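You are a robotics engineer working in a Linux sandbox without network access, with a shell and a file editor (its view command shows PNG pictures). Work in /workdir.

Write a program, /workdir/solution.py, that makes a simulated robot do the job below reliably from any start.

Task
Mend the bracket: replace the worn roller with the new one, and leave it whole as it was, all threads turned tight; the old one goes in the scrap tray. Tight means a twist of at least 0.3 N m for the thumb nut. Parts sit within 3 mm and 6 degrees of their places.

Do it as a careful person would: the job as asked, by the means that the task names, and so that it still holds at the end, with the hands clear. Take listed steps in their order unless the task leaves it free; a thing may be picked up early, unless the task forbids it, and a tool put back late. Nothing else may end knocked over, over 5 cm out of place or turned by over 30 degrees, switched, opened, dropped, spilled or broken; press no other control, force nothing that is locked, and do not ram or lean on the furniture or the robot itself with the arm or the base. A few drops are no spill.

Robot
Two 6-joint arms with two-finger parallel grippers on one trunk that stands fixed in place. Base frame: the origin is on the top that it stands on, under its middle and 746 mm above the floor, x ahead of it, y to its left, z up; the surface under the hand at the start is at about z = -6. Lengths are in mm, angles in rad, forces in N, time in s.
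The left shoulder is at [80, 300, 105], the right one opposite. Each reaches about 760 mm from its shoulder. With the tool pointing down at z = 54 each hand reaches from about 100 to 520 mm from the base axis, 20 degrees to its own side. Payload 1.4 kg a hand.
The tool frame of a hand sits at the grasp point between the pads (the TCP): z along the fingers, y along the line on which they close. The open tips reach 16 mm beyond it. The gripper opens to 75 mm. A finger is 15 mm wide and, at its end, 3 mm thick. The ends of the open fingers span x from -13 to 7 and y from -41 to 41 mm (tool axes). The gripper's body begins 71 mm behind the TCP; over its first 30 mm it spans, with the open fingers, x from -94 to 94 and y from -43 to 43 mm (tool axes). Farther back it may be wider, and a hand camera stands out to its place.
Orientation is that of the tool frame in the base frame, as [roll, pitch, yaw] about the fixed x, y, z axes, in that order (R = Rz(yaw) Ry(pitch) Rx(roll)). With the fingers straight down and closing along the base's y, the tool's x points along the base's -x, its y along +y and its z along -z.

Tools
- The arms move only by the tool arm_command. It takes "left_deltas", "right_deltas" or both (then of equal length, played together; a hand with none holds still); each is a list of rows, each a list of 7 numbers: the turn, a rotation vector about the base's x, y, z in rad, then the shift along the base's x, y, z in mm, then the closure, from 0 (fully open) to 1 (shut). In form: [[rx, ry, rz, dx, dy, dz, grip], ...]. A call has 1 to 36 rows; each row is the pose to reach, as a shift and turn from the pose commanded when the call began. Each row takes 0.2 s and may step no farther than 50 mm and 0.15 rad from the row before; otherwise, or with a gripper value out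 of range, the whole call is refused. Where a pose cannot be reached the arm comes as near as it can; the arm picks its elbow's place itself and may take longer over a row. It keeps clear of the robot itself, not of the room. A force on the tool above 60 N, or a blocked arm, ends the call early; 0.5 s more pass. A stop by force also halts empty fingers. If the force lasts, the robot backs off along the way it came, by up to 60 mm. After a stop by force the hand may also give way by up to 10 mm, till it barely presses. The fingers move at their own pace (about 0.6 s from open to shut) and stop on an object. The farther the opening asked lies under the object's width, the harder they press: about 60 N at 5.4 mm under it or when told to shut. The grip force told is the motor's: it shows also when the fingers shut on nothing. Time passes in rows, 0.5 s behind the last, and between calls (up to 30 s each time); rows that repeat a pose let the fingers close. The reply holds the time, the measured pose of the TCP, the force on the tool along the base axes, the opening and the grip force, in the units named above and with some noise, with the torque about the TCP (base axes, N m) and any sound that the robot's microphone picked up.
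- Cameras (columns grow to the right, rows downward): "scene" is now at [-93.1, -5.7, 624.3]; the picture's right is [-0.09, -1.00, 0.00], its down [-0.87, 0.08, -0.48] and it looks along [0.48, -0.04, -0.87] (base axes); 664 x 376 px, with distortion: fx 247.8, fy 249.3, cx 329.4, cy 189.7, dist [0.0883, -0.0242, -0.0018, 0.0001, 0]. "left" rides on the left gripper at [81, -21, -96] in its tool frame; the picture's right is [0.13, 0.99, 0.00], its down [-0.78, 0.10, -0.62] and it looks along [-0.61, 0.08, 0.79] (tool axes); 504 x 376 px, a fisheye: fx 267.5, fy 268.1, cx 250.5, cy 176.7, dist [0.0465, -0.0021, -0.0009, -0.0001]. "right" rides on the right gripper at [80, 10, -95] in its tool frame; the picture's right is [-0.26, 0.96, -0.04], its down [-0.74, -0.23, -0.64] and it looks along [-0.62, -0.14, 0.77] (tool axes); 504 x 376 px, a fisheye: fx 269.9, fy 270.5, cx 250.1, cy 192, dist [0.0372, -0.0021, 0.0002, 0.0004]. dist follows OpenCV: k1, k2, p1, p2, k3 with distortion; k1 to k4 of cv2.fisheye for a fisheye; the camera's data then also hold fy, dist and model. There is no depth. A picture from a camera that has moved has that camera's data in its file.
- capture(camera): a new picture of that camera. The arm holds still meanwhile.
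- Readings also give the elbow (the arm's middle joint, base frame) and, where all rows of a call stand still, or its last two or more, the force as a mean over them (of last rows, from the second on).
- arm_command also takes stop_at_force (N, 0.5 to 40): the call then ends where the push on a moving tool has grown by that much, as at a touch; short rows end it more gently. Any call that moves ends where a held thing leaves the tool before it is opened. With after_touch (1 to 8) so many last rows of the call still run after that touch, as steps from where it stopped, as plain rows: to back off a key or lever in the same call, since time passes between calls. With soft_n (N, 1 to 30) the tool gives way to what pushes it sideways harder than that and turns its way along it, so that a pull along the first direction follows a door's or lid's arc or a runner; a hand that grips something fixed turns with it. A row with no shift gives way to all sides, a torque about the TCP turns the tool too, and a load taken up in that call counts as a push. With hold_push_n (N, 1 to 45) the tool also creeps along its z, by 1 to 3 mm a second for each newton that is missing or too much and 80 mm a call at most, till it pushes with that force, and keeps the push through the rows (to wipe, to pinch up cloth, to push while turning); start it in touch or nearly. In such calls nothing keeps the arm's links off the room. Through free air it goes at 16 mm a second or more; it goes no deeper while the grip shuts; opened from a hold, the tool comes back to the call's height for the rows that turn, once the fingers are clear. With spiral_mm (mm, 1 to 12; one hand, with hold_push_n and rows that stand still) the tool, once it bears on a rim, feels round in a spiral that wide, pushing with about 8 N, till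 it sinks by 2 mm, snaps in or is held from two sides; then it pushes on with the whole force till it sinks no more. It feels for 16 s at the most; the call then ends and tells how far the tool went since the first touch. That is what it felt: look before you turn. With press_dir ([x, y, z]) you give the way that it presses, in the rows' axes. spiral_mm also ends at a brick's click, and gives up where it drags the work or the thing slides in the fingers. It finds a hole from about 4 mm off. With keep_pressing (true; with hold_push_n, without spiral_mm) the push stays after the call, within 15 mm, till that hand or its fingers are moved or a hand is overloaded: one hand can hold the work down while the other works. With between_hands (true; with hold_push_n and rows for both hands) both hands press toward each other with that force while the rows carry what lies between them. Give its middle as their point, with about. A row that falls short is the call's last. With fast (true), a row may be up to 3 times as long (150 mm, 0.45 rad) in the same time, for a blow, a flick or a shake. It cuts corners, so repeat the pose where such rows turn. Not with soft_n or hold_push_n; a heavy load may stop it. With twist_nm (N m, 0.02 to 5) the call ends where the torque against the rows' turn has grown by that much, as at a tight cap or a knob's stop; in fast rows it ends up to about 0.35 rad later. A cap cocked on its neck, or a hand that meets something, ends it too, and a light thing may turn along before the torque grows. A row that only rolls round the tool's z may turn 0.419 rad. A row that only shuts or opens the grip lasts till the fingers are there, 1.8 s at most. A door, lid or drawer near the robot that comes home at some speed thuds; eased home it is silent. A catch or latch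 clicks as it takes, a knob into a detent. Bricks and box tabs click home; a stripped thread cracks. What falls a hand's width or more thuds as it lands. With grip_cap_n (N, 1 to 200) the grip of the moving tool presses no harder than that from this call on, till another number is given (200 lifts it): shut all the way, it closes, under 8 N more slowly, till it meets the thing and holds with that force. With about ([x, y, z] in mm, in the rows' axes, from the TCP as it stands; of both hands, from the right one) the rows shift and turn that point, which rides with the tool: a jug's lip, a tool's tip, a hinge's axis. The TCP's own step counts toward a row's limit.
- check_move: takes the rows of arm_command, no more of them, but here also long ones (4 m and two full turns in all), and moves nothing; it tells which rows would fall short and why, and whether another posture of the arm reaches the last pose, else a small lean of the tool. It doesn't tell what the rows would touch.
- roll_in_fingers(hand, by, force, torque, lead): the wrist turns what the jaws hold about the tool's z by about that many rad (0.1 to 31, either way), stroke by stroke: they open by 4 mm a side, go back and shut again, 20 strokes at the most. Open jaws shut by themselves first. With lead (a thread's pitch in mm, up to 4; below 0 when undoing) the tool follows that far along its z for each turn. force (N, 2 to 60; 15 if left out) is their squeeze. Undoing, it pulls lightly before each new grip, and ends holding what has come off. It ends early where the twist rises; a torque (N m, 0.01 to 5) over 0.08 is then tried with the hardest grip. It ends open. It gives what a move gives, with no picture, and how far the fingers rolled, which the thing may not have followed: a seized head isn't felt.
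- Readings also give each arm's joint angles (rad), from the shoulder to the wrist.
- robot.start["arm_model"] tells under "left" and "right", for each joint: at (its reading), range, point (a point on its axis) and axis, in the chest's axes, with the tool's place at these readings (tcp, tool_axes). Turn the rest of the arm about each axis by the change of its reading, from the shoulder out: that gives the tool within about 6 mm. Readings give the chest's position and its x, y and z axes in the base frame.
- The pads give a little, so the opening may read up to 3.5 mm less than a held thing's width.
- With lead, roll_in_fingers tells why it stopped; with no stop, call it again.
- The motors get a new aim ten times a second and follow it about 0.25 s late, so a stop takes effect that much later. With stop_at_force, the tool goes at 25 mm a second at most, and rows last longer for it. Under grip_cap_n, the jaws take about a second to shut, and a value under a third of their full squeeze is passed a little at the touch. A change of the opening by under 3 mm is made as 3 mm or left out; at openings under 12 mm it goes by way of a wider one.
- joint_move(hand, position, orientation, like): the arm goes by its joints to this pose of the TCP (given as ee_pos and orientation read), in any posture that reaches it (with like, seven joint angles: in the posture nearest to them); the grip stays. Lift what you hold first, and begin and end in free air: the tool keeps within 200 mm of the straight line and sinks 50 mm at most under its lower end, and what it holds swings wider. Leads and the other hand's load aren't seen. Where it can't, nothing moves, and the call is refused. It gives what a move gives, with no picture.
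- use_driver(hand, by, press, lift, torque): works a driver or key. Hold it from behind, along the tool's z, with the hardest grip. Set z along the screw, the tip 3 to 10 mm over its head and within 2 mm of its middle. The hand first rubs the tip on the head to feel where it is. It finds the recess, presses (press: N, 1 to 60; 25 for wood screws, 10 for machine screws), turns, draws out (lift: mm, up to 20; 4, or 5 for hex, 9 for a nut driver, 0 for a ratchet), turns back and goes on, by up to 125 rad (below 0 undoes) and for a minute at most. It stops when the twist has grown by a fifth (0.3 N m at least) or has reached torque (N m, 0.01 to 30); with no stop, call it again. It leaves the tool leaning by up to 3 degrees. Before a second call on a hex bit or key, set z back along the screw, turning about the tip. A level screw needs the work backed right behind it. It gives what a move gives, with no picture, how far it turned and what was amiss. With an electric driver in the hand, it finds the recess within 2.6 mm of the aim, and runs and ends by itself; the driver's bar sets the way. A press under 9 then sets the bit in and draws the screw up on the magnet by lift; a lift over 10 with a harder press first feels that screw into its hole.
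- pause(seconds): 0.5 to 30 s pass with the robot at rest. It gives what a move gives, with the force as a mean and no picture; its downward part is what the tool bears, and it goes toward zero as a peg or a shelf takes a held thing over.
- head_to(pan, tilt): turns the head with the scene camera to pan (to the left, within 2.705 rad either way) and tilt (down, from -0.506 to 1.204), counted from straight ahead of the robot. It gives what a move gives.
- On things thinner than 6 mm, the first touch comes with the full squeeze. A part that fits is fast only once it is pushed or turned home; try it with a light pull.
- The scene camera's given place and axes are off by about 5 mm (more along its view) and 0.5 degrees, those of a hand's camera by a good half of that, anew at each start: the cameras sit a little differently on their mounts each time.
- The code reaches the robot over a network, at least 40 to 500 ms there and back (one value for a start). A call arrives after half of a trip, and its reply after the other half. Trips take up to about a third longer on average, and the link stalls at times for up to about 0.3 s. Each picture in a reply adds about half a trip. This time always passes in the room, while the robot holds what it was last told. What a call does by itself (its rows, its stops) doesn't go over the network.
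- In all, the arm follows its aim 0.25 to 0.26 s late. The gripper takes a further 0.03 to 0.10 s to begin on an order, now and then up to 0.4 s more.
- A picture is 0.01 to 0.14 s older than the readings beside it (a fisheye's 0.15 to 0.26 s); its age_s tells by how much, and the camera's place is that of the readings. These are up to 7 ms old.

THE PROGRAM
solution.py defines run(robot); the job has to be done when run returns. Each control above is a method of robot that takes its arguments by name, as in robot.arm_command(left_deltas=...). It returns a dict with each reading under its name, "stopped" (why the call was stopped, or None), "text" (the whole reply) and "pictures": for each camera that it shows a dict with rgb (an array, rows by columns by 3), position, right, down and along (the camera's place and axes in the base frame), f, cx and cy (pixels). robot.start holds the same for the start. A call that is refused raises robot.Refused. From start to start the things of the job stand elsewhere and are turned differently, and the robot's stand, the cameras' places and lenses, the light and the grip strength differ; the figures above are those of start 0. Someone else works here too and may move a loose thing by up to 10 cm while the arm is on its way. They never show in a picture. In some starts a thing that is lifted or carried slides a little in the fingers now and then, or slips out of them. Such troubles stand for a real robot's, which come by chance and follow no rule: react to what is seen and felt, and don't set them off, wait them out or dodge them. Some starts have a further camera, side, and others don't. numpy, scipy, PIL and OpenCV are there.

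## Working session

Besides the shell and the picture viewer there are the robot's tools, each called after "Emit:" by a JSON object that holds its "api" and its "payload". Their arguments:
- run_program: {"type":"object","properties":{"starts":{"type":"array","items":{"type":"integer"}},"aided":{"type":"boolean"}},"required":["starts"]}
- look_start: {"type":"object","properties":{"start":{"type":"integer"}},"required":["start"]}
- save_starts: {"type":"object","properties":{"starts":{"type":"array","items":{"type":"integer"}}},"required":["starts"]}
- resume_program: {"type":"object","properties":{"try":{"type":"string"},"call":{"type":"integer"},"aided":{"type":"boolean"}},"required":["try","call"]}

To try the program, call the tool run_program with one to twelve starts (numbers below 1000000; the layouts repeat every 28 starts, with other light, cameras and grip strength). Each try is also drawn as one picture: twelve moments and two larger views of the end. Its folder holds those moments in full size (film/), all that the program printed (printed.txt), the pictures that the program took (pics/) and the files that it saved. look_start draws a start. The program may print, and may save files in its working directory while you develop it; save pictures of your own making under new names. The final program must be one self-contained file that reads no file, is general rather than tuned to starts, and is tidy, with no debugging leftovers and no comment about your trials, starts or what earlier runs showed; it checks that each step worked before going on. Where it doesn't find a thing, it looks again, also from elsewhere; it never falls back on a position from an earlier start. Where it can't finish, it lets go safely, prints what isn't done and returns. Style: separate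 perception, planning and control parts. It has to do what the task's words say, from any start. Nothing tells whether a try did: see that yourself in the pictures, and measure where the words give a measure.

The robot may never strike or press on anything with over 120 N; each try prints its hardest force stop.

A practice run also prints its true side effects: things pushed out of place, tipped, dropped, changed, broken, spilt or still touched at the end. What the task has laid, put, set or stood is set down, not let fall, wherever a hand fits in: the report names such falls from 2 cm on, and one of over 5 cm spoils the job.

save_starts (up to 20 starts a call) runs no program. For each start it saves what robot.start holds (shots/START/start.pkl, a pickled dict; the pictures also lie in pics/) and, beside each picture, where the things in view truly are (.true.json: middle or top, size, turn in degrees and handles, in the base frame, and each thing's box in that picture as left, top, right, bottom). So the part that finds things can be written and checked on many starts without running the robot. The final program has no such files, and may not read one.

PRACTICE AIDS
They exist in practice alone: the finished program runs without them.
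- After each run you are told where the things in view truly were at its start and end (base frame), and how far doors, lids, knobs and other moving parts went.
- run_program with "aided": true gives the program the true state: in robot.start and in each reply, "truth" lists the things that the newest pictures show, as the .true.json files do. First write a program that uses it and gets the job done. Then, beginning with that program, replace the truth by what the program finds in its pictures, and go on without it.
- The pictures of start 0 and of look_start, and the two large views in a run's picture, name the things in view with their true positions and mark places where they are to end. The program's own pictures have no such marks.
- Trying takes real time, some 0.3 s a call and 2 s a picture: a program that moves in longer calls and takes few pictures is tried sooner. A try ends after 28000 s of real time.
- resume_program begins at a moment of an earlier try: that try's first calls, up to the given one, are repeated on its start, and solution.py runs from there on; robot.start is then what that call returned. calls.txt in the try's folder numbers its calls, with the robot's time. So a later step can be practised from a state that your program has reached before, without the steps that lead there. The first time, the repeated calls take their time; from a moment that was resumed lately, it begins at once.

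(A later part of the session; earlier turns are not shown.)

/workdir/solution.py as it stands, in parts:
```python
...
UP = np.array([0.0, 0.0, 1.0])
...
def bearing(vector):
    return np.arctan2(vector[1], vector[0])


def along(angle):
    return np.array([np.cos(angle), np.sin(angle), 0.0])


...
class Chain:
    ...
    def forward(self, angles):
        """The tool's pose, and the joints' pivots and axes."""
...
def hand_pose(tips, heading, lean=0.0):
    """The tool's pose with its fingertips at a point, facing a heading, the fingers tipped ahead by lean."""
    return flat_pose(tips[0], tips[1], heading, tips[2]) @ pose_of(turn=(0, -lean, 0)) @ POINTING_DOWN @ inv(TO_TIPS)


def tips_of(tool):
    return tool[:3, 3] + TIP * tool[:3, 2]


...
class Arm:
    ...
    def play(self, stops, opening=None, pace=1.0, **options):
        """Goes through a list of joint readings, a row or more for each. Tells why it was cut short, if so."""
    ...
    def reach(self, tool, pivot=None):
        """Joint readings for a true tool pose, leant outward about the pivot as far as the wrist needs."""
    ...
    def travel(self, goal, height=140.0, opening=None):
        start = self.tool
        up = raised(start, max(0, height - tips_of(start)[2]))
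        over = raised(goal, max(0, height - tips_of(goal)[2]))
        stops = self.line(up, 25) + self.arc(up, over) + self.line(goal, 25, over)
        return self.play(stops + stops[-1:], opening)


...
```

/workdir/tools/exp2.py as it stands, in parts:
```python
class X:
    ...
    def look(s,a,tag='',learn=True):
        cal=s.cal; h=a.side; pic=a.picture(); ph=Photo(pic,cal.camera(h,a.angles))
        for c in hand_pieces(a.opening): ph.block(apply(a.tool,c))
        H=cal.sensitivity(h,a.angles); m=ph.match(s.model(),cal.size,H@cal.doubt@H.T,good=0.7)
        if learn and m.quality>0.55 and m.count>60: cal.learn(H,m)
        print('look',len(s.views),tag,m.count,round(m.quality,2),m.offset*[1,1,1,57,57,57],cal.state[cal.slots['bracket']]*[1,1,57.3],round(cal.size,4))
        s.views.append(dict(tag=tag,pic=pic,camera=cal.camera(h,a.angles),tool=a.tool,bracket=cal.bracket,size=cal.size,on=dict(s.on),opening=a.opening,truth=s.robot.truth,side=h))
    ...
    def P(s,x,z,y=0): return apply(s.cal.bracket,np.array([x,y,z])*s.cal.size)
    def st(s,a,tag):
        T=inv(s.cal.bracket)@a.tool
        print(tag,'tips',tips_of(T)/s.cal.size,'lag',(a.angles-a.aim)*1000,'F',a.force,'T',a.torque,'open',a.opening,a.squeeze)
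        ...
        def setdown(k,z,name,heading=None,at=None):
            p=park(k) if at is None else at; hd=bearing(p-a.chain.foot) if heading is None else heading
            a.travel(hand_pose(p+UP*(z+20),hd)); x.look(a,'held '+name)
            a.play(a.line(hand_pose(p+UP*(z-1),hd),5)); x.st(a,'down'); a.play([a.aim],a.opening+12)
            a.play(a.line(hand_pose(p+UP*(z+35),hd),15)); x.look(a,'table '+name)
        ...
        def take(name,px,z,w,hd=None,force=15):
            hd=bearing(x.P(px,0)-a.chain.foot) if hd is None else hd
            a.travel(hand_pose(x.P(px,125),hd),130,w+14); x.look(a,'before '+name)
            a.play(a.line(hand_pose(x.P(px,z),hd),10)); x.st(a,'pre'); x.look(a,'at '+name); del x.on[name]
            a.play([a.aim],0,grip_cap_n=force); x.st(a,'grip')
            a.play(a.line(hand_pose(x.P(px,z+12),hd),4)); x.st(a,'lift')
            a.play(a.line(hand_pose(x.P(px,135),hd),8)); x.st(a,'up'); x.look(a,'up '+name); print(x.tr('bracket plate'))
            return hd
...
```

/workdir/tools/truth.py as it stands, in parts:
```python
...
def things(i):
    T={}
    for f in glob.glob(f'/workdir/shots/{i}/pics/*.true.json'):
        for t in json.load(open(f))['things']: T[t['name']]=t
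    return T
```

```bash
cd /workdir && cat tools/exp2.py tools/rec.py tools/dev.py tools/sheet.py tools/truth.py
```

```text
class X:
    def __init__(s,robot):
        s.robot=robot; st=robot.start; s.cal=cal=Calibration(st); s.arms={h:Arm(robot,h,cal) for h in ('left','right')}
        for h,a in s.arms.items(): cal.mounts[h],q=find_mount(st['pictures'][h],a.stated_mount,75)
        t=[t for t in st['truth'] if t['name']=='bracket plate'][0]; cal.state[cal.slots['bracket']]=np.r_[t['centre'][:2],np.radians(t['yaw'])]
        s.on={'worn':('worn',-95,23.5),'roller':('roller',95,23.5),'brace':('brace',0,69),'idler':('idler',0,79)}
        for p,x in (('A',-95),('B',95)):
            for k,z in (('ring',48),('spacer',56),('bush',87),('nut',96)): s.on[k+p]=(k,x,z)
        s.views=[]
    def model(s):
        B=s.cal.bracket; z=s.cal.size
        return [(PLATE,B)]+[(SHAPES[k],B@pose_of((x*z,0,h*z))) for k,x,h in s.on.values()]
    def look(s,a,tag='',learn=True):
        cal=s.cal; h=a.side; pic=a.picture(); ph=Photo(pic,cal.camera(h,a.angles))
        for c in hand_pieces(a.opening): ph.block(apply(a.tool,c))
        H=cal.sensitivity(h,a.angles); m=ph.match(s.model(),cal.size,H@cal.doubt@H.T,good=0.7)
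        if learn and m.quality>0.55 and m.count>60: cal.learn(H,m)
        print('look',len(s.views),tag,m.count,round(m.quality,2),m.offset*[1,1,1,57,57,57],cal.state[cal.slots['bracket']]*[1,1,57.3],round(cal.size,4))
        s.views.append(dict(tag=tag,pic=pic,camera=cal.camera(h,a.angles),tool=a.tool,bracket=cal.bracket,size=cal.size,on=dict(s.on),opening=a.opening,truth=s.robot.truth,side=h))
    def tr(s,name):
        return [(t['centre'],t['yaw'],t['tilt']) for t in s.robot.truth if t['name']==name]
    def P(s,x,z,y=0): return apply(s.cal.bracket,np.array([x,y,z])*s.cal.size)
    def st(s,a,tag):
        T=inv(s.cal.bracket)@a.tool
        print(tag,'tips',tips_of(T)/s.cal.size,'lag',(a.angles-a.aim)*1000,'F',a.force,'T',a.torque,'open',a.opening,a.squeeze)
def run(robot):
    x=X(robot); a=x.arms['right']; cal=x.cal
    try:
        az=bearing(x.P(0,0)-a.chain.foot)
        for px,z,rel in ((0,145,0),(70,150,-0.8),(60,135,0.6),(-70,150,1.0),(-80,135,-0.5)):
            a.travel(hand_pose(x.P(px,z),az+rel),130); x.look(a,'cal')
        def park(k): return a.chain.foot+along(az+[-.5,-.25,0,.25,.5,.75,-.75,-1.0,1.0][k])*150
        def setdown(k,z,name,heading=None,at=None):
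            p=park(k) if at is None else at; hd=bearing(p-a.chain.foot) if heading is None else heading
            a.travel(hand_pose(p+UP*(z+20),hd)); x.look(a,'held '+name)
            a.play(a.line(hand_pose(p+UP*(z-1),hd),5)); x.st(a,'down'); a.play([a.aim],a.opening+12)
            a.play(a.line(hand_pose(p+UP*(z+35),hd),15)); x.look(a,'table '+name)
        for k,(p,px) in enumerate((('A',-95),('B',95))):
            azp=bearing(x.P(px,0)-a.chain.foot); z=103.0; del x.on['nut'+p]
            a.travel(hand_pose(x.P(px,128),azp-1.2),125,44); x.look(a,'nut')
            for n in range(30):
                def at(rel,z): return a.reach(hand_pose(x.P(px,z),azp+rel))
                a.play([at(-1.2,z)]*2,44,pace=0.25); x.st(a,'pre')
                a.play([a.aim],0,grip_cap_n=40 if n==0 else 15); x.st(a,'grip')
                if n==0:
                    for d in (.03,.06,.09,.12,.15): a.play([at(-1.2+d,z)]); x.st(a,'  t')
                a.play([at(r,z+2*(r+1.2)/2.4) for r in np.linspace(-1.2 if n else -1.05,1.2,19)[1:]]); x.st(a,'turned')
                z1=tips_of(a.tool)[2]
                a.play([at(1.2,z+7)]); x.st(a,'pull'); x.look(a,'stroke'); print(n,x.tr('thumb nut'),x.tr('bracket plate'))
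                if tips_of(a.tool)[2]-z1>3: break
                zn=[c[2] for c,_,_ in x.tr('thumb nut') if norm(np.array(c[:2])-x.P(px,0)[:2])<40][0]
                z=103+(zn-[t for t in robot.truth if t['name']=='bracket plate'][0]['foot_top_z'][0])/cal.size-106
                a.play([at(1.2,z)]); a.play([a.aim],44); a.play([at(r,z) for r in np.linspace(1.2,-1.2,19)[1:]])
            setdown(k,z-96-(z-103),'nut')
        def take(name,px,z,w,hd=None,force=15):
            hd=bearing(x.P(px,0)-a.chain.foot) if hd is None else hd
            a.travel(hand_pose(x.P(px,125),hd),130,w+14); x.look(a,'before '+name)
            a.play(a.line(hand_pose(x.P(px,z),hd),10)); x.st(a,'pre'); x.look(a,'at '+name); del x.on[name]
            a.play([a.aim],0,grip_cap_n=force); x.st(a,'grip')
            a.play(a.line(hand_pose(x.P(px,z+12),hd),4)); x.st(a,'lift')
            a.play(a.line(hand_pose(x.P(px,135),hd),8)); x.st(a,'up'); x.look(a,'up '+name); print(x.tr('bracket plate'))
            return hd
        def tour(tag):
            for px,z,rel in ((-85,125,-.3),(-85,125,1.0),(0,140,0),(85,125,0.8),(85,125,-0.7)):
                a.travel(hand_pose(x.P(px,z),az+rel),120,75); x.look(a,tag)
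        take('bushA',-95,89.5,23); setdown(2,2.5,'bush')
        take('bushB',95,89.5,23); setdown(3,2.5,'bush'); tour('bare idler')
        toA=bearing(x.P(-95,0)-x.P(0,0))
        take('idler',-52,81,26,toA,30); print(x.tr('idler arm')); setdown(0,2,'idler',toA,x.P(-70,0,150)); tour('bare brace')
        take('brace',0,71,30,toA,40); print(x.tr('axle brace')); setdown(0,2,'brace',toA,x.P(110,0,140)); tour('bare spacer')
        take('spacerA',-95,59.5,22); setdown(4,3.5,'spacer'); tour('bare ring')
        take('ringA',-95,50.3,29); setdown(5,2.3,'ring'); tour('bare worn')
        take('worn',-95,35,55); setdown(8,11,'worn'); tour('bare post')
    finally:
        import pickle; pickle.dump(x.views,open('views.pkl','wb'))


# ---- development only: records every call for replay
import pickle as _pickle, time as _time, traceback as _tb
class _Rec:
    def __init__(s,robot): s._r=robot; s.start=robot.start; s.Refused=robot.Refused; s.log=[]; s.truth=robot.start.get('truth')
    def __getattr__(s,name):
        def call(**kw):
            t=_time.time(); r=getattr(s._r,name)(**kw); q=dict(r); s.truth=r.get('truth',s.truth)
            q['pictures']={k:{**p,'rgb':cv2.imencode('.png',p['rgb'])[1]} for k,p in r.get('pictures',{}).items()}
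            s.log.append((name,kw,q,_time.time()-t))
            ex=[l for l in r['text'].split('\n') if not l.startswith(('left_','right_','time','chest','head','taken')) and 'joints allow' not in l]
            if ex or r['stopped']: print('   #',len(s.log),r['stopped'],ex)
            return r
        return call
_run=run
def run(robot):
    np.set_printoptions(precision=2,suppress=True,linewidth=200)
    R=_Rec(robot); t=_time.time()
    try: _run(R)
    except Exception: print(_tb.format_exc())
    finally:
        _pickle.dump((robot.start,R.log),open('log.pkl','wb')); print('real',round(_time.time()-t),'in calls',round(sum(l[3] for l in R.log)),'cpu',round(_time.process_time()))
import sys,glob,types,pickle,numpy as np,cv2
sys.path.insert(0,'/workdir/tools')
from sheet import sheet
np.set_printoptions(precision=2,suppress=True,linewidth=200)
def load(files=None):
    src=''.join(open(f).read() for f in (files or sorted(glob.glob('/workdir/src/*.py'))))
    open('/workdir/view/built.py','w').write(src)
    m=types.ModuleType('built'); sys.modules['built']=m; exec(compile(src,'/workdir/view/built.py','exec'),m.__dict__); return m
def draw(photo,pts=None,z=2,rot=True,col=(0,255,0),im=None):
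    if im is None: im=cv2.resize(photo.rgb.clip(0,255).astype(np.uint8)[:,:,::-1],None,fx=z,fy=z,interpolation=cv2.INTER_CUBIC)
    if pts is not None and len(pts):
        for u in photo.pixels(pts): cv2.circle(im,tuple(np.round(((u+0.5)*z-0.5)*8).astype(int)),7,col,-1,cv2.LINE_AA,3)
    return cv2.rotate(im,cv2.ROTATE_180) if rot else im
import cv2, numpy as np, sys
def sheet(paths, cols, out, scale=1.0, labels=None):
    ims=[cv2.imread(p) if isinstance(p,str) else p for p in paths]
    h=max(i.shape[0] for i in ims); w=max(i.shape[1] for i in ims)
    rows=(len(ims)+cols-1)//cols
    H,W=int(h*scale),int(w*scale)
    S=np.zeros((rows*H,cols*W,3),np.uint8)
    for k,i in enumerate(ims):
        i=cv2.resize(i,(int(i.shape[1]*scale),int(i.shape[0]*scale)),interpolation=cv2.INTER_CUBIC if scale>1 else cv2.INTER_AREA)
        if labels is not None: cv2.putText(i,str(labels[k]),(3,14),0,0.5,(0,255,255),1)
        S[(k//cols)*H:(k//cols)*H+i.shape[0],(k%cols)*W:(k%cols)*W+i.shape[1]]=i
    cv2.imwrite(out,S)
if __name__=='__main__':
    import os
    sheet(sys.argv[4:],int(sys.argv[2]),sys.argv[1],float(sys.argv[3]),[os.path.basename(p) for p in sys.argv[4:]])
import json,glob,numpy as np
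def things(i):
    T={}
    for f in glob.glob(f'/workdir/shots/{i}/pics/*.true.json'):
        for t in json.load(open(f))['things']: T[t['name']]=t
    return T
```

```bash
cd /workdir && grep -v "stops so far" runs/006_start19/printed.txt | cut -c1-260 | head -120
```

```text
look 0 cal 558 0.94 [13.4  -1.76 -5.03 -1.69 -2.91  1.57] [ 322.71 -122.3   -79.35] 0.953
look 1 cal 414 0.93 [-0.2  -1.15 -1.6  -0.37 -0.08 -0.09] [ 322.69 -120.34  -79.24] 0.9574
look 2 cal 392 0.93 [-1.79 -1.08 -0.38 -0.01 -0.08  0.25] [ 322.67 -121.08  -79.18] 0.9446
look 3 cal 329 0.89 [-0.99  2.38  0.71  0.17 -0.    0.07] [ 322.56 -120.53  -79.73] 0.9518
look 4 cal 578 0.91 [ 1.34  0.2  -0.2  -0.04  0.08 -0.14] [ 322.04 -120.75  -79.69] 0.9456
look 5 nut 514 0.88 [-0.44  0.18 -0.33 -0.01  0.09 -0.05] [ 321.92 -120.79  -79.69] 0.9465
pre tips [-95.19   0.56 101.83] lag [  0.83  11.75 -12.77  10.76   2.04   1.4 ] F [-0.6  1.   0.3] T [0.   0.   0.03] open 43.9 0.0
grip tips [-94.91   0.01 101.56] lag [ 0.91  4.53 -1.53  2.25  1.91  0.42] F [-2.2 -1.2  0.1] T [ 0.14 -0.15  0.03] open 27.4 39.2
  t tips [-95.02   0.02 101.65] lag [-0.8   1.9   2.65  0.61  0.66 20.42] F [-1.1 -0.5  0.2] T [-0.02 -0.06 -0.05] open 27.6 40.3
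  t tips [-95.29  -0.18 101.6 ] lag [-0.57 -0.2   5.92 -1.66  0.14 25.59] F [-0.1 -0.7 -0.4] T [-0.06 -0.02 -0.11] open 27.6 39.9
  t tips [-95.36  -0.56 101.61] lag [ 0.18  0.31  5.21 -0.58  0.09 22.31] F [-1.4 -1.3  0.4] T [ 0.28 -0.2  -0.11] open 27.6 39.7
  t tips [-95.18   0.04 101.47] lag [-2.09 -0.64  7.31 -4.04 -2.18 20.91] F [-1.8 -0.6  0. ] T [-0.19 -0.08 -0.14] open 27.6 38.9
  t tips [-95.17  -0.61 101.54] lag [-0.74  2.82  2.29  1.14 -2.37 11.22] F [-4.3 -2.7  0.3] T [ 0.26 -0.33 -0.11] open 27.6 39.8
turned tips [-94.32   0.27 102.3 ] lag [ 0.61  6.82  1.57 -2.81  6.25 14.73] F [-0.9  0.2 -0.3] T [-0.03 -0.38 -0.05] open 27.4 39.6
pull tips [-93.33   0.19 102.82] lag [ -0.61   6.    20.04 -17.74   7.11  15.64] F [-1.2 -1.  -4.3] T [ 0.07 -0.46 -0.02] open 27.4 39.4
look 6 stroke 232 0.82 [ 1.41 -0.29  0.81 -0.09 -0.05 -0.07] [ 322.03 -120.57  -79.65] 0.9452
0 [([304.0, -34.0, 97.0], 56.0, 0), ([336.0, -211.0, 97.0], -80.0, 0)] [([320.0, -123.0, 48.0], -80.0, 0)]
pre tips [-96.06  -0.85 102.32] lag [ 4.9   6.12 -7.19  6.47  2.67 -1.74] F [1.1 0.6 0.4] T [ 0.01  0.02 -0.02] open 44.4 0.0
grip tips [-95.68  -0.81 103.45] lag [ 2.    2.14 -5.18  5.96 -1.08  0.18] F [-0.2  0.6 -0.8] T [ 0.02 -0.02  0.  ] open 28.3 8.5
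turned tips [-94.23   0.06 103.8 ] lag [-0.74  5.2  -2.98  2.54  2.95 12.34] F [-0.5  1.9  2.9] T [-0.02  0.06 -0.05] open 27.8 13.6
pull tips [-93.78  -0.5  104.  ] lag [ -0.96   3.58  17.42 -13.64   1.69  10.21] F [-0.2 -2.  -2.6] T [ 0.   -0.09 -0.02] open 27.8 13.0
look 7 stroke 234 0.8 [-0.27 -0.26  0.47  0.02 -0.04  0.1 ] [ 321.87 -120.46  -79.65] 0.9446
1 [([304.0, -34.0, 98.0], -167.0, 0), ([336.0, -211.0, 97.0], -80.0, 0)] [([320.0, -123.0, 48.0], -80.0, 0)]
pre tips [-95.32  -0.24 102.87] lag [ 0.67  5.64 -3.73  2.98 -1.23 -3.88] F [-0.3  0.7 -0.7] T [-0.02 -0.03 -0.02] open 43.9 0.1
grip tips [-95.18  -0.11 103.74] lag [ 1.5   1.56 -1.85  2.18  2.4   4.08] F [-0.1 -1.2  0. ] T [ 0.06 -0.01 -0.03] open 28.1 10.9
turned tips [-94.99  -0.24 104.54] lag [ 0.91 -0.58  6.25 -6.66  2.    9.98] F [2.  2.2 2.1] T [-0.02  0.13  0.02] open 28.1 10.6
pull tips [-93.98  -0.26 104.2 ] lag [ -1.51   1.4   23.62 -20.27   0.3    7.78] F [-1.8 -1.4 -2.1] T [ 0.05 -0.12 -0.03] open 28.1 10.7
look 8 stroke 234 0.81 [-0.13 -0.31  0.29 -0.02 -0.05  0.13] [ 321.82 -120.37  -79.64] 0.9443
2 [([304.0, -34.0, 98.0], -32.0, 0), ([336.0, -211.0, 97.0], -80.0, 0)] [([320.0, -123.0, 48.0], -80.0, 0)]
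pre tips [-94.27  -0.04 102.77] lag [-1.23  8.39 -7.01  7.16 -0.28 -7.62] F [1.4 0.8 0.4] T [-0.03 -0.01  0.01] open 43.9 0.1
grip tips [-94.62   0.74 103.7 ] lag [-1.72  2.78 -2.98  0.79 -0.31 -4.18] F [ 0.5 -0.9  2. ] T [ 0.09 -0.01  0.  ] open 28.1 10.7
turned tips [-95.52  -0.05 104.19] lag [-0.63  5.54 -1.61 -1.41 -2.41 10.61] F [-0.5  1.5  0.6] T [ 0.01 -0.14 -0.01] open 27.8 9.8
pull tips [-94.43  -0.17 104.5 ] lag [ -2.4    4.27  18.05 -16.73  -2.79   8.95] F [-1.5 -1.2 -1.6] T [ 0.05 -0.16 -0.01] open 27.8 9.6
look 9 stroke 229 0.82 [ 0.75 -0.01  0.25 -0.02 -0.08  0.01] [ 321.91 -120.3   -79.62] 0.9442
3 [([304.0, -35.0, 99.0], 102.0, 0), ([336.0, -211.0, 97.0], -80.0, 0)] [([320.0, -123.0, 48.0], -80.0, 0)]
pre tips [-95.2   -0.56 103.68] lag [ 1.23  8.49 -6.58  6.6  -0.6  -5.49] F [ 0.7  2.  -1.4] T [0.03 0.02 0.  ] open 43.9 0.0
grip tips [-94.95  -0.22 104.27] lag [ 0.65  2.75 -1.04  1.53  0.81 -1.06] F [-0.2 -0.8 -0.4] T [ 0.06  0.03 -0.01] open 28.1 11.2
turned tips [-94.89   0.05 105.01] lag [-1.27  0.89  6.07 -6.51 -1.64  4.58] F [0.7 2.2 1.6] T [ 0.06 -0.15 -0.03] open 28.1 10.0
pull tips [-93.34   0.26 104.95] lag [ -4.03   4.64  20.36 -16.56  -1.08   3.15] F [-1.6 -3.2 -3.2] T [ 0.04 -0.19 -0.04] open 28.1 9.8
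look 10 stroke 233 0.8 [ 0.36 -0.21  0.28 -0.08 -0.12  0.23] [ 321.99 -120.19  -79.6 ] 0.944
4 [([304.0, -35.0, 99.0], -123.0, 0), ([336.0, -211.0, 97.0], -80.0, 0)] [([320.0, -123.0, 48.0], -80.0, 0)]
pre tips [-94.86  -0.85 104.1 ] lag [ 1.73  2.25  0.36  1.97  1.51 -2.86] F [-0.2  0.2 -0.9] T [0.03 0.   0.  ] open 43.9 0.0
grip tips [-95.24  -0.46 104.76] lag [ 1.44  2.38 -2.3   2.8   0.48 -1.22] F [ 1.1 -0.3  1.5] T [ 0.   -0.02  0.02] open 28.1 10.5
turned tips [-93.81  -0.29 105.05] lag [-1.29  5.88 -0.17  2.2   1.86  9.97] F [-0.6 -0.8 -0.2] T [ 0.   -0.11 -0.07] open 28.1 10.1
pull tips [-93.6   -0.91 105.36] lag [ -0.91   3.99  20.2  -14.49   0.95  10.42] F [ 0.3 -1.6 -2.6] T [-0.02 -0.08 -0.07] open 28.1 9.6
look 11 stroke 235 0.8 [-0.1  -0.81  0.18 -0.07 -0.06  0.12] [ 321.93 -120.18  -79.59] 0.9438
5 [([304.0, -35.0, 100.0], 12.0, 0), ([336.0, -211.0, 97.0], -80.0, 0)] [([320.0, -123.0, 48.0], -80.0, 0)]
pre tips [-94.24  -0.47 104.77] lag [-0.03  6.15 -3.43  5.2   1.25 -6.72] F [0.4 1.  0.4] T [ 0.01 -0.01  0.  ] open 43.9 0.1
grip tips [-94.69   0.44 104.99] lag [-1.52  0.99  3.02 -3.94 -1.   -3.4 ] F [ 0.9 -0.6  0.6] T [0.   0.02 0.01] open 28.1 10.9
turned tips [-94.87  -0.27 105.32] lag [-1.74  9.17 -2.69  1.43 -2.86 12.32] F [-0.9  0.9 -0.9] T [ 0.   -0.19 -0.01] open 28.1 10.6
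pull tips [-94.79  -1.21 105.49] lag [  0.06   8.37  16.96 -13.8   -2.45  13.28] F [-1.5 -2.8 -4.2] T [ 0.08 -0.2   0.  ] open 28.1 10.8
look 12 stroke 233 0.81 [-0.01 -0.67  0.43 -0.04 -0.02  0.07] [ 321.86 -120.13  -79.56] 0.9436
6 [([304.0, -35.0, 100.0], 148.0, 0), ([336.0, -211.0, 97.0], -80.0, 0)] [([320.0, -123.0, 48.0], -80.0, 0)]
pre tips [-95.44  -1.08 103.82] lag [ 3.63  8.35 -3.04  4.44  1.99 -3.33] F [0.7 0.9 0.3] T [0.02 0.01 0.  ] open 43.9 0.1
grip tips [-95.52  -1.04 105.2 ] lag [ 1.82  1.56  1.79  0.37 -1.5  -0.36] F [ 0.1 -0.1 -0.6] T [-0.01  0.   -0.01] open 28.3 11.1
turned tips [-93.01   0.53 105.33] lag [-3.94  4.55  4.89 -3.3   2.48 10.8 ] F [-2.  -0.4  0. ] T [-0.04 -0.18 -0.06] open 28.3 10.6
pull tips [-93.11  -0.58 105.42] lag [ -1.93   1.1   28.32 -21.56   1.66   8.88] F [-0.3 -1.4 -3.5] T [-0.08 -0.1  -0.06] open 28.3 10.9
look 13 stroke 237 0.81 [ 0.38 -0.48  0.15 -0.08 -0.05  0.07] [ 321.84 -120.12  -79.55] 0.9435
7 [([303.0, -35.0, 100.0], -75.0, 0), ([336.0, -211.0, 97.0], -80.0, 0)] [([320.0, -123.0, 48.0], -80.0, 0)]
pre tips [-94.96  -0.95 103.99] lag [ 1.89  1.36  6.3  -3.27  1.2  -1.28] F [0.  0.7 1.1] T [0.01 0.   0.01] open 44.2 0.0
grip tips [-94.56  -0.   103.92] lag [ 0.02  0.89  7.01 -5.15  2.29  3.87] F [ 0.  -0.5 -0.7] T [0.02 0.   0.  ] open 28.3 11.5
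turned tips [-95.01  -0.52 104.29] lag [ -1.16   2.04  11.19 -10.39  -3.72   7.24] F [-2.1 -1.1 -0.2] T [ 0.06 -0.25 -0.05] open 28.3 10.8
pull tips [-94.63  -0.92 104.62] lag [ -1.28   9.24  18.93 -15.47  -4.18   8.5 ] F [-1.  -0.9 -0.5] T [ 0.02  0.02 -0.04] open 28.3 10.7
look 14 stroke 232 0.8 [ 0.32 -0.34  0.17 -0.05 -0.05  0.08] [ 321.83 -120.11  -79.53] 0.9434
8 [([303.0, -35.0, 101.0], 60.0, 0), ([336.0, -211.0, 97.0], -80.0, 0)] [([320.0, -123.0, 48.0], -80.0, 0)]
pre tips [-93.89  -1.37 105.58] lag [-0.8  -1.6   9.1  -2.21 -0.57 -2.17] F [-0.2 -1.  -0.7] T [ 0.01 -0.02  0.01] open 44.4 0.0
grip tips [-94.43  -0.05 105.84] lag [-2.21  0.21  5.52 -3.96 -2.47 -2.71] F [-0.1  1.6 -0.5] T [ 0.03 -0.06  0.01] open 28.3 9.9
turned tips [-93.67  -0.01 106.23] lag [-2.63  3.9   6.14 -3.33 -0.05  3.86] F [ 0.5  1.1 -0.1] T [-0.02 -0.21 -0.06] open 28.3 10.3
pull tips [-93.58  -0.97 106.28] lag [ -1.19   4.79  23.77 -16.46  -0.49   4.52] F [ 0.2 -1.5 -5.2] T [ 0.04 -0.11  0.  ] open 28.3 10.3
look 15 stroke 234 0.81 [ 0.17 -0.5   0.08 -0.06 -0.04  0.07] [ 321.81 -120.13  -79.52] 0.9433
9 [([303.0, -35.0, 101.0], -163.0, 0), ([336.0, -211.0, 97.0], -80.0, 0)] [([320.0, -123.0, 48.0], -80.0, 0)]
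pre tips [-95.32  -1.02 106.04] lag [ 2.45  5.25 -2.68  4.41  0.41 -2.88] F [0.5 0.2 0.2] T [ 0.   -0.04  0.  ] open 44.4 0.0
grip tips [-94.41  -0.04 106.55] lag [-1.35  0.76  1.75  0.18  0.05  2.26] F [1.3 0.6 1.3] T [-0.09  0.11  0.01] open 28.3 10.3
turned tips [-94.96  -0.43 106.82] lag [ 0.18  6.88 -0.48  0.44 -0.24  8.65] F [0.5 2.5 0.4] T [-0.11  0.02  0.01] open 28.3 10.4
pull tips [-94.69  -0.72 106.92] lag [ -0.05   5.49  19.97 -16.83  -1.12   8.48] F [ 0.9 -0.1 -1.3] T [-0.04 -0.01 -0.06] open 28.3 11.0
look 16 stroke 234 0.81 [ 0.25  0.05  0.16 -0.01 -0.01  0.07] [ 321.81 -120.1   -79.51] 0.9433
10 [([303.0, -35.0, 102.0], -28.0, 0), ([336.0, -212.0, 97.0], -79.0, 0)] [([320.0, -123.0, 48.0], -80.0, 0)]
pre tips [-95.51  -1.17 106.6 ] lag [ 2.98  0.21  6.2  -3.83  0.24 -2.57] F [0.6 1.1 0.1] T [ 0.01  0.01 -0.01] open 44.4 0.0
grip tips [-95.01  -1.38 107.68] lag [ 1.82 -2.    5.44 -0.73  0.1   1.27] F [-0.5  0.6  0.5] T [-0.02 -0.02 -0.08] open 28.6 9.6
turned tips [-93.51  -0.11 107.77] lag [-1.9   3.51  5.28 -2.72  2.39 10.41] F [1.  0.9 0.5] T [-0.08 -0.04 -0.01] open 28.6 9.6
pull tips [-92.67  -0.24 108.01] lag [ -2.84   7.88  17.52 -11.31   2.87   9.85] F [ 0.2 -1.3 -2.7] T [ 0.02 -0.1   0.02] open 28.6 10.0
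look 17 stroke 236 0.83 [ 0.45 -0.2  -0.02 -0.07 -0.02  0.05] [ 321.8  -120.12  -79.5 ] 0.9433
11 [([303.0, -35.0, 102.0], 108.0, 0), ([336.0, -212.0, 97.0], -79.0, 0)] [([320.0, -123.0, 48.0], -80.0, 0)]
pre tips [-95.32  -0.38 106.96] lag [ 1.87  7.76 -5.89  5.04  0.59 -5.64] F [1.  0.8 0.2] T [0.02 0.03 0.01] open 43.4 0.0
grip tips [-94.39  -0.03 106.7 ] lag [ 0.22  2.03  2.9  -1.49  2.93 -0.22] F [-0.9 -0.3 -0.4] T [ 0.03  0.   -0.04] open 28.3 13.5
turned tips [-95.03  -0.39 107.03] lag [ 0.49  5.78  4.33 -4.88  0.61 12.71] F [ 0.4  1.9 -0.2] T [ 0.   -0.14 -0.02] open 28.3 13.4
pull tips [-94.27  -0.7  107.2 ] lag [ -0.53   7.28  20.65 -17.31   0.11  13.91] F [-0.6 -2.8 -2.4] T [ 0.07 -0.16  0.01] open 28.3 13.0
look 18 stroke 232 0.81 [ 0.83 -0.43  0.1  -0.09 -0.1   0.03] [ 321.82 -120.12  -79.49] 0.9433
12 [([303.0, -35.0, 103.0], -116.0, 0), ([336.0, -212.0, 97.0], -79.0, 0)] [([320.0, -123.0, 48.0], -80.0, 0)]
pre tips [-95.47  -1.13 107.46] lag [ 3.38  6.92 -2.54  4.35  1.35 -2.22] F [0.5 0.4 0.1] T [ 0.   -0.04 -0.03] open 44.4 0.0
grip tips [-95.02  -0.62 108.1 ] lag [ 0.14  1.37  3.31 -1.16 -1.59 -0.65] F [ 0.2  0.7 -0.2] T [ 0.02 -0.02  0.05] open 28.6 11.0
turned tips [-93.61  -0.11 109.04] lag [-1.6   3.22  4.9  -2.24  2.47  8.54] F [-1.  -2.2  0.7] T [ 0.01 -0.04  0.  ] open 28.6 10.2
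pull tips [-94.3   -0.18 113.29] lag [-0.63  1.59  9.72 -8.07  1.55  9.38] F [ 0.8 -0.4 -1.2] T [-0.01  0.02  0.  ] open 28.6 11.0
look 19 stroke 237 0.82 [-0.36 -0.32 -0.04 -0.02  0.    0.1 ] [ 321.81 -120.15  -79.49] 0.9433
13 [([303.0, -35.0, 108.0], 21.0, 0), ([336.0, -212.0, 97.0], -79.0, 0)] [([320.0, -123.0, 48.0], -80.0, 0)]
   # 127 None ["right hand out of reach, approached as far as the arm can: row 23 (row 23: the arm would meet the robot's body; short by 17.0 mm and 0.0 rad)"]
look 20 held nut 281 0.83 [ 1.45  2.08  1.25  0.17 -0.06 -0.12] [ 321.5  -119.99  -79.26] 0.9431
   # 129 None ["right hand out of reach, approached as far as the arm can: row 1 (row 1: the arm would meet the robot's body; short by 3.0 mm and 0.0 rad)"]
down tips [ 151.48 -149.45   45.33] lag [0. 0. 0. 0. 0. 0.] F [1.  1.  0.2] T [-0.01 -0.03 -0.01] open 28.6 10.9
look 21 table nut 279 0.85 [-0.14  0.87  0.39  0.05 -0.04  0.09] [ 321.46 -120.01  -79.22] 0.9424
look 22 nut 224 0.84 [-0.17 -0.75  0.3  -0.11  0.05  0.05] [ 321.33 -120.09  -79.25] 0.9425
pre tips [ 94.31  -1.92 103.29] lag [-1.18 -3.43  4.48  0.96 -5.01 -2.16] F [ 0.3  0.9 -0.5] T [ 0.02 -0.01  0.03] open 44.4 0.0
grip tips [ 94.42  -0.8  103.14] lag [-1.31 -4.83  6.19 -5.21 -4.82 -3.34] F [2.5 0.5 2.5] T [-0.2   0.22 -0.03] open 27.1 40.1
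  t tips [ 94.85  -0.8  103.2 ] lag [-3.64 -5.42  6.52 -1.58 -5.41 10.41] F [0.1 0.6 0.3] T [ 0.3  -0.29 -0.22] open 27.1 40.1
  t tips [ 94.    -1.11 103.04] lag [-1.87 -7.8   9.94 -2.69 -5.55 21.15] F [-0.5  1.6 -0.1] T [-0.22  0.14 -0.08] open 27.1 39.6
  t tips [ 93.86  -1.12 103.08] lag [-2.11 -7.98 10.14 -2.49 -6.2  23.84] F [-0.1 -0.5  0. ] T [-0.15  0.16 -0.1 ] open 27.1 40.0
  t tips [ 93.7   -1.23 103.01] lag [-2.   -8.11 10.67 -2.71 -6.72 23.9 ] F [-1.   0.8  0.1] T [-0.17  0.19 -0.14] open 27.1 39.8
  t tips [ 93.81  -1.17 103.04] lag [-1.65 -8.6  10.89 -3.38 -5.55 23.25] F [0.3 0.2 0.7] T [-0.38  0.23 -0.12] open 27.1 40.1
turned tips [ 97.01  -0.5  102.9 ] lag [ 0.89  5.36  4.02 -2.35 12.16 12.41] F [ 1.  -0.9 -0.3] T [ 0.04  0.12 -0.05] open 26.9 38.9
pull tips [ 97.35  -0.91 103.42] lag [ -0.14   5.8   20.26 -17.33  11.25  11.47] F [ 1.4 -1.4 -4.3] T [ 0.07  0.16 -0.05] open 26.9 38.2
look 23 stroke 342 0.87 [ 0.14 -1.05 -0.14 -0.1  -0.06  0.26] [ 321.2  -120.24  -79.31] 0.9428
0 [([224.0, -295.0, 10.0], -111.0, 90), ([336.0, -212.0, 97.0], 59.0, 0)] [([320.0, -123.0, 48.0], -79.0, 0)]
pre tips [ 93.82  -2.1  101.28] lag [ 0.45 -0.94  9.25 -2.71 -6.13 -5.32] F [0.3 0.3 0.1] T [-0.01  0.    0.01] open 43.9 0.1
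grip tips [ 93.47  -0.99 101.9 ] lag [ 1.1  -5.23 11.32 -8.39 -6.31 -0.74] F [ 0.  -0.4  0.6] T [-0.14  0.05 -0.02] open 26.9 12.0
turned tips [ 97.48  -0.57 101.96] lag [-0.23  6.47  6.68 -4.2  12.18  9.56] F [ 0.4 -1.5 -0.8] T [-0.02  0.04 -0.04] open 26.9 11.4
pull tips [ 97.99  -1.52 102.53] lag [ -0.21   9.37  20.58 -14.7   13.33   9.97] F [ 0.2 -0.9 -3.6] T [ 0.05 -0.17 -0.03] open 26.9 12.3
look 24 stroke 338 0.86 [-0.2  -1.21  0.02 -0.11 -0.02  0.23] [ 321.07 -120.33  -79.36] 0.9427
1 [([224.0, -295.0, 10.0], -111.0, 90), ([336.0, -212.0, 98.0], -163.0, 0)] [([320.0, -123.0, 48.0], -79.0, 0)]
pre tips [ 93.7   -0.45 103.51] lag [ 1.57  1.43  1.55 -0.67 -4.6  -3.23] F [ 0.8 -0.2  1.7] T [ 0.01 -0.01  0.  ] open 43.7 0.0
grip tips [ 93.85  -0.8  103.61] lag [ 1.13  0.14  2.69 -0.54 -4.58 -3.67] F [0.2 0.9 0.1] T [-0.01  0.    0.01] open 26.6 14.2
```

```bash
cd /workdir && grep -v "stops so far" runs/006_start19/printed.txt | cut -c1-200 | sed -n 121,215p | grep -v "^look\|^pre"; grep "stops so far" runs/006_start19/printed.txt | head -2 | cut -c1-400
```

```text
turned tips [ 97.34   0.02 103.71] lag [ 0.7   9.52  0.83  0.16 13.57  7.53] F [2.3 1.2 0.3] T [-0.17  0.   -0.06] open 26.6 14.1
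pull tips [ 97.35  -1.14 103.67] lag [  1.43  10.83  18.53 -14.25  13.3   10.54] F [ 0.7 -1.5 -1.4] T [-0.07  0.05 -0.05] open 26.6 14.4
2 [([224.0, -295.0, 10.0], -111.0, 90), ([336.0, -212.0, 98.0], -26.0, 0)] [([320.0, -123.0, 48.0], -79.0, 0)]
grip tips [ 93.26  -1.03 103.09] lag [ 4.43  0.02  4.26 -1.26 -1.86  0.24] F [ 0.2  0.6 -0.3] T [ 0.05 -0.08  0.  ] open 26.9 12.5
turned tips [ 97.9   -0.69 103.27] lag [ 0.64 11.42  0.9   2.74 15.65 10.25] F [-0.6 -0.9 -1.2] T [-0.11 -0.19 -0.07] open 26.9 13.2
pull tips [ 98.29  -1.66 103.76] lag [  1.62  10.45  19.5  -12.55  17.77  11.43] F [-1.3 -0.8 -5. ] T [-0.16 -0.07 -0.05] open 26.9 12.2
3 [([224.0, -295.0, 10.0], -111.0, 90), ([336.0, -212.0, 99.0], 109.0, 0)] [([320.0, -123.0, 48.0], -79.0, 0)]
grip tips [ 93.33  -0.87 103.96] lag [ 2.75 -0.32  5.74 -3.34 -4.42 -1.15] F [ 0.3 -0.2 -0.4] T [-0.02  0.11 -0.02] open 26.9 14.1
turned tips [ 97.72  -0.29 104.12] lag [ 0.43 11.98  0.83  0.89 15.19 12.38] F [-0.5  0.3  0.1] T [-0.1  -0.2  -0.02] open 26.6 13.4
pull tips [ 97.95  -1.46 104.3 ] lag [  1.27  10.85  20.61 -15.01  15.96  13.41] F [-0.7 -1.5 -4.2] T [-0.12 -0.15 -0.08] open 26.6 13.9
4 [([224.0, -295.0, 10.0], -111.0, 90), ([336.0, -212.0, 99.0], -116.0, 0)] [([320.0, -123.0, 48.0], -79.0, 0)]
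grip tips [ 93.38  -0.77 104.22] lag [ 1.47 -1.48  6.21 -3.96 -6.2  -1.05] F [ 0.5 -0.2  0.2] T [-0.01  0.15 -0.03] open 26.9 13.7
turned tips [ 97.66  -0.73 104.28] lag [-0.57  9.05  3.07  0.05 12.63 11.73] F [-1.3  1.1  0. ] T [-0.07 -0.14 -0.01] open 26.6 13.6
pull tips [ 97.78  -1.36 104.66] lag [ -0.16  11.16  18.24 -12.85  12.58  10.42] F [ 1.3 -1.2 -3.3] T [ 0.   -0.09  0.01] open 26.6 13.4
5 [([224.0, -295.0, 10.0], -111.0, 90), ([336.0, -212.0, 100.0], 19.0, 0)] [([320.0, -123.0, 48.0], -79.0, 0)]
grip tips [ 92.53  -1.2  105.37] lag [ 6.03 -2.67  6.6  -2.84 -2.69  3.07] F [-0.6 -1.1  0. ] T [ 0.01 -0.11  0.02] open 26.9 14.1
turned tips [ 98.63  -0.58 105.45] lag [-0.26  7.18  5.58 -1.57 17.8   8.46] F [-2.2 -2.  -1.7] T [ 0.   -0.1  -0.05] open 26.6 12.7
pull tips [ 98.83  -1.18 105.76] lag [ -0.47   6.16  24.34 -18.45  17.34   8.29] F [-0.8 -2.4 -4.9] T [-0.09 -0.04  0.02] open 26.6 13.1
6 [([224.0, -295.0, 10.0], -111.0, 90), ([336.0, -212.0, 100.0], 155.0, 0)] [([320.0, -123.0, 48.0], -79.0, 0)]
grip tips [ 93.4   -0.75 105.37] lag [ 2.73  1.97  1.62  0.52 -4.04 -1.13] F [-1.  -0.6  0.8] T [ 0.01 -0.22  0.06] open 26.9 13.8
turned tips [ 97.47  -0.63 105.27] lag [ 0.54  7.99  4.48 -1.39 13.33  9.33] F [ 0.9 -1.6 -1. ] T [-0.03 -0.12 -0.03] open 26.6 13.5
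pull tips [ 97.85  -1.21 105.63] lag [  0.73  12.12  17.73 -12.46  14.49   9.93] F [-0.9 -0.6 -4.1] T [-0.1  -0.12 -0.02] open 26.6 12.9
7 [([224.0, -295.0, 10.0], -111.0, 90), ([336.0, -212.0, 101.0], -70.0, 0)] [([320.0, -123.0, 48.0], -79.0, 0)]
grip tips [ 93.8   -0.53 105.37] lag [ 2.66  3.99  2.92 -1.6  -2.12 -0.77] F [ 0.2 -0.1  0.3] T [-0.02 -0.1   0.02] open 26.9 14.0
turned tips [ 97.06   0.23 105.98] lag [ 0.87  6.25  7.22 -7.43 12.69  7.67] F [ 1.8  0.6 -0.3] T [-0.06  0.12 -0.07] open 26.6 13.2
pull tips [ 97.69  -0.48 105.85] lag [ -0.92   8.05  24.54 -21.8   11.36   5.15] F [-1.1 -1.2 -4.5] T [ 0.   -0.01 -0.06] open 26.6 12.9
8 [([224.0, -295.0, 10.0], -111.0, 90), ([337.0, -211.0, 101.0], 65.0, 0)] [([320.0, -123.0, 48.0], -79.0, 0)]
grip tips [ 93.19  -0.47 106.71] lag [ 3.07  1.91  0.41  0.86 -4.44 -0.02] F [0.  0.7 0.1] T [-0.08  0.16  0.04] open 26.9 13.4
turned tips [ 98.05  -0.38 106.92] lag [-1.41  8.15  1.91  0.22 13.76 12.13] F [ 0.3  1.2 -0.7] T [-0.13 -0.2   0.01] open 26.9 12.6
pull tips [ 98.    -0.6  107.23] lag [ -0.54   7.27  20.51 -16.94  13.6    6.04] F [ 1.5  0.4 -0.5] T [-0.03 -0.09 -0.07] open 26.9 12.9
9 [([224.0, -295.0, 10.0], -111.0, 90), ([337.0, -211.0, 101.0], -160.0, 0)] [([320.0, -123.0, 48.0], -79.0, 0)]
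grip tips [ 93.    -0.88 106.15] lag [ 2.54 -2.85  8.01 -5.43 -6.36 -0.08] F [0.5 0.4 0.3] T [-0.11  0.24  0.09] open 26.9 13.9
turned tips [ 98.03  -0.3  106.41] lag [ 1.    5.79  6.86 -4.24 17.18  8.07] F [ 3.4 -0.5  1. ] T [-0.01  0.13 -0.03] open 26.9 13.2
pull tips [ 98.11  -1.17 106.35] lag [  1.32  10.25  21.13 -15.43  16.58   7.87] F [-0.4 -2.5 -2.7] T [-0.02 -0.11 -0.02] open 26.9 13.1
10 [([224.0, -295.0, 10.0], -111.0, 90), ([337.0, -211.0, 102.0], -25.0, 0)] [([320.0, -123.0, 48.0], -79.0, 0)]
grip tips [ 93.12  -0.84 107.29] lag [ 2.99 -0.31  4.65 -2.   -4.87  0.7 ] F [0.8 0.3 0.1] T [ 0.   -0.04 -0.02] open 26.9 13.7
turned tips [ 97.42  -0.03 107.57] lag [ 1.51  9.99  1.45 -0.97 15.99 13.92] F [ 2.6 -0.7 -0.6] T [-0.05  0.13  0.03] open 26.9 13.5
pull tips [ 98.07  -0.76 107.94] lag [  0.72  12.33  16.6  -12.79  16.41  11.5 ] F [-0.6 -2.7 -5.4] T [-0.04 -0.06 -0.05] open 26.9 12.7
11 [([224.0, -295.0, 10.0], -111.0, 90), ([337.0, -211.0, 102.0], 110.0, 0)] [([320.0, -123.0, 48.0], -79.0, 0)]
grip tips [ 93.68  -0.21 107.51] lag [ 1.43  1.46  1.67 -1.84 -5.12 -4.6 ] F [-0.4  0.2 -0.3] T [ 0.03 -0.18  0.01] open 26.9 12.0
turned tips [ 97.42   0.06 107.59] lag [ 0.64  8.97  2.17 -1.76 14.36 11.25] F [ 0.6 -0.7  0.5] T [-0.07 -0.07 -0.05] open 26.9 11.2
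pull tips [ 97.65  -0.56 107.66] lag [  1.27   9.2   20.74 -17.93  15.26  10.06] F [-0.3 -1.3 -4.4] T [-0.11 -0.1   0.01] open 26.6 11.6
12 [([224.0, -295.0, 10.0], -111.0, 90), ([337.0, -211.0, 103.0], -115.0, 0)] [([320.0, -123.0, 48.0], -79.0, 0)]
grip tips [ 92.96  -0.43 107.74] lag [ 2.51  1.55  4.97 -4.22 -6.88 -2.2 ] F [ 0.1  0.6 -0.2] T [-0.09  0.06  0.  ] open 26.9 14.0
turned tips [ 97.5    0.05 109.86] lag [ 3.2  12.31 -5.26  6.76 18.86  9.57] F [ 1.  -1.1  0.6] T [-0.01 -0.02  0.  ] open 26.9 13.3
pull tips [ 97.57  -0.53 112.5 ] lag [ 3.54 10.24  6.03 -2.45 18.85  9.9 ] F [ 0.4 -1.3 -0.1] T [-0.01 -0.03  0.02] open 26.9 12.8
13 [([224.0, -295.0, 10.0], -111.0, 90), ([337.0, -211.0, 108.0], 21.0, 0)] [([320.0, -123.0, 48.0], -79.0, 0)]
grip tips [ 93.06  -0.43 113.01] lag [ 3.08  0.46  5.96 -4.97 -5.2  -0.45] F [-0.1  0.2 -0.2] T [-0.02  0.02  0.03] open 27.1 13.8
   # 254 stopped in row 16 (right hand): the held thing left the tool; the commanded pose is now the measured one ['stopped in row 16 (right hand): the held thing left the tool; the commanded pose is 
turned tips [ 81.02   9.75 113.11] lag [0. 0. 0. 0. 0. 0.] F [ 0.9  2.7 -0.1] T [ 0.04  0.01 -0.01] open 11.3 1.8
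pull tips [ 80.22  10.1  114.36] lag [  7.7   16.28  -1.32 -48.82 -47.49   6.94] F [ 2.2  4.4 -2.1] T [ 0.02 -0.05 -0.05] open 0.0 5.3
14 [([224.0, -295.0, 10.0], -111.0, 90), ([336.0, -213.0, 103.0], 22.0, 0)] [([320.0, -125.0, 48.0], -80.0, 0)]
grip tips [ 95.5   -2.56 108.31] lag [ 0.42  0.84  2.53  6.87  3.19 -0.71] F [-0.8  0.5 -0.8] T [-0.06  0.   -0.01] open 27.6 13.2
   # 262 stopped in row 16 (right hand): the held thing left the tool; the commanded pose is now the measured one ['stopped in row 16 (right hand): the held thing left the tool; the commanded pose is 
turned tips [ 82.13  10.57 108.57] lag [0. 0. 0. 0. 0. 0.] F [-1.   0.6 -1.2] T [ 0.03  0.   -0.01] open 0.0 38.4
pull tips [ 81.64   8.56 110.42] lag [  8.79  15.3   -4.35 -38.84 -40.64   5.94] F [ 1.6  3.6 -1.9] T [-0.01  0.01 -0.05] open 0.0 38.9
15 [([224.0, -295.0, 10.0], -111.0, 90), ([335.0, -215.0, 103.0], 18.0, 0)] [([319.0, -127.0, 48.0], -80.0, 0)]
grip tips [ 95.8   -4.54 108.65] lag [-1.03  1.7   0.98 15.77  2.25 -2.73] F [-0.2 -0.4  0.5] T [ 0.    0.02 -0.06] open 27.4 14.2
   # 270 stopped in row 18 (right hand): the held thing left the tool; the commanded pose is now the measured one ['stopped in row 18 (right hand): the held thing left the tool; the commanded pose is 
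turned tips [106.61   2.38 111.95] lag [0. 0. 0. 0. 0. 0.] F [-1.5 -2.2 -0.9] T [-0.02 -0.05 -0.04] open 7.9 0.2
pull tips [103.51  -0.68 115.4 ] lag [-7.6   1.26  6.91  2.83 29.19 -3.82] F [ 0.1 -3.6 -0.9] T [-0.04 -0.01 -0.06] open 0.0 0.4
16 [([224.0, -295.0, 10.0], -111.0, 90), ([344.0, -195.0, 103.0], 28.0, 0)] [([320.0, -108.0, 48.0], -75.0, 0)]
   # 273 None ["right hand out of reach, approached as far as the arm can: row 17 (row 17: the arm would meet the robot's body; short by 10.0 mm and 0.0 rad)"]
   # 275 None ["right hand out of reach, approached as far as the arm can: row 1 (row 1: the arm would meet the robot's body; short by 3.0 mm and 0.0 rad)"]
down tips [ 109.62 -147.32   39.4 ] lag [0. 0. 0. 0. 0. 0.] F [-2.   0.8 -0.7] T [ 0.03 -0.01 -0.01] open 0.0 0.0
   # 303 stopped in row 12 (right hand): the force on the tool passed its limit at 60 N (the readings are from after the stop); the commanded pose is now the measured one ["right hand out of reach, approached as far as the arm can: row 11 (row 11: the arm would meet the robot's body; short by 7.0 mm and 0.0 rad)", 'stops so far: 1, the hardest at 60 N', 'stopped in row 12 (right hand): the force o
   # 304 None ['stops so far: 1, the hardest at 60 N']
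```

```bash
cd /workdir && python - <<'E'
import re
s=open('tools/exp2.py').read()
old=s[s.index("        for k,(p,px) in enumerate"):s.index("        def take(")]
new='''        for k,(p,px) in enumerate((('A',-95),('B',95))):
            azp=bearing(x.P(px,0)-a.chain.foot); z=103.0; del x.on['nut'+p]
            a.travel(hand_pose(x.P(px,128),azp-1.6),125,44); x.look(a,'nut')
            for n in range(30):
                def at(rel,z): return a.reach(hand_pose(x.P(px,z),azp+rel))
                a.play([at(-1.6,z)]*2,44,pace=0.25)
                a.play([a.aim],0,grip_cap_n=40 if n==0 else 15); x.st(a,'grip'); z1=tips_of(a.tool)[2]
                a.play([at(r,z+2*(r+1.6)/3.2) for r in np.linspace(-1.6,1.6,25)[1:]]+[at(1.6,z+8)]); x.st(a,'pull')
                if tips_of(a.tool)[2]-z1>3.3: break
                z+=0.63
                a.play([at(1.6,z)]); a.play([a.aim],44); a.play([at(r,z) for r in np.linspace(1.6,-1.6,13)[1:]],pace=2.2,fast=True)
            setdown(k,z-96-(z-103),'nut')
'''
s=s.replace(old,new).replace("[k])*150","[k])*205").replace("az+[-.5,-.25,0,.25,.5,.75,-.75,-1.0,1.0]","az+[-.7,-.9,-1.1,-1.3,-1.5,-1.7,-.75,-1.0,-2.05]")
s=s.replace("        def park(k)","""        for r in (130,150,170,190,210):
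            for rel in (-1.6,-0.8,0,0.8,1.6):
              out=[]
              for sw in (-0.8,0,0.8,1.3):
                T=a.chain.forward(a.reach(hand_pose(a.chain.foot+along(sw)*r+UP*2,sw+rel)))[0]; O=a.chain.forward(a.aim)[0]
                t=robot._r.check_move(right_deltas=[np.r_[Rotation.from_matrix(T[:3,:3]@O[:3,:3].T).as_rotvec(),(T-O)[:3,3],0].tolist()])['text']
                out.append(t[:200])
              print('CHECK',r,rel,out)
        def park(k)""")
open('tools/exp2.py','w').write(s)
s=open('tools/rec.py').read()
s=s.replace("'head','taken')","'head','taken','stops so far')")
open('tools/rec.py','w').write(s)
E
cat src/*.py tools/exp2.py tools/rec.py > solution.py; python - <<'E'
import sys; sys.path.insert(0,'/workdir/tools')
from truth import things
for k,t in things(19).items(): print(k,t.get('centre'),t.get('size'),t.get('yaw'))
E
```

```text
bracket plate [320.0, -123.0, 48.0] [283.0, 113.0, 103.0] -80.0
new roller [404.0, -357.0, 8.0] [53.0, 53.0, 23.0] -69.0
roller [336.0, -211.0, 31.0] [53.0, 53.0, 23.0] -80.0
nylon spacer [304.0, -34.0, 56.0] [21.0, 21.0, 11.0] -80.0
axle brace [320.0, -123.0, 71.0] [212.0, 28.0, 17.0] -80.0
idler arm [311.0, -74.0, 88.0] [108.0, 40.0, 32.0] -80.0
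damping bush [336.0, -211.0, 83.0] [22.0, 22.0, 8.0] -80.0
retaining ring [336.0, -211.0, 46.0] [27.0, 27.0, 8.0] -80.0
thumb nut [336.0, -211.0, 97.0] [29.0, 29.0, 19.0] -80.0
worn roller [304.0, -34.0, 31.0] [53.0, 53.0, 23.0] -80.0
scrap None [99.0, 123.0] -99.0
scrap tray [483.0, 239.0, 10.0] [105.0, 128.0, 27.0] -99.0
leaflet [662.0, -284.0, 126.0] [409.0, 187.0, 258.0] -84.0
```

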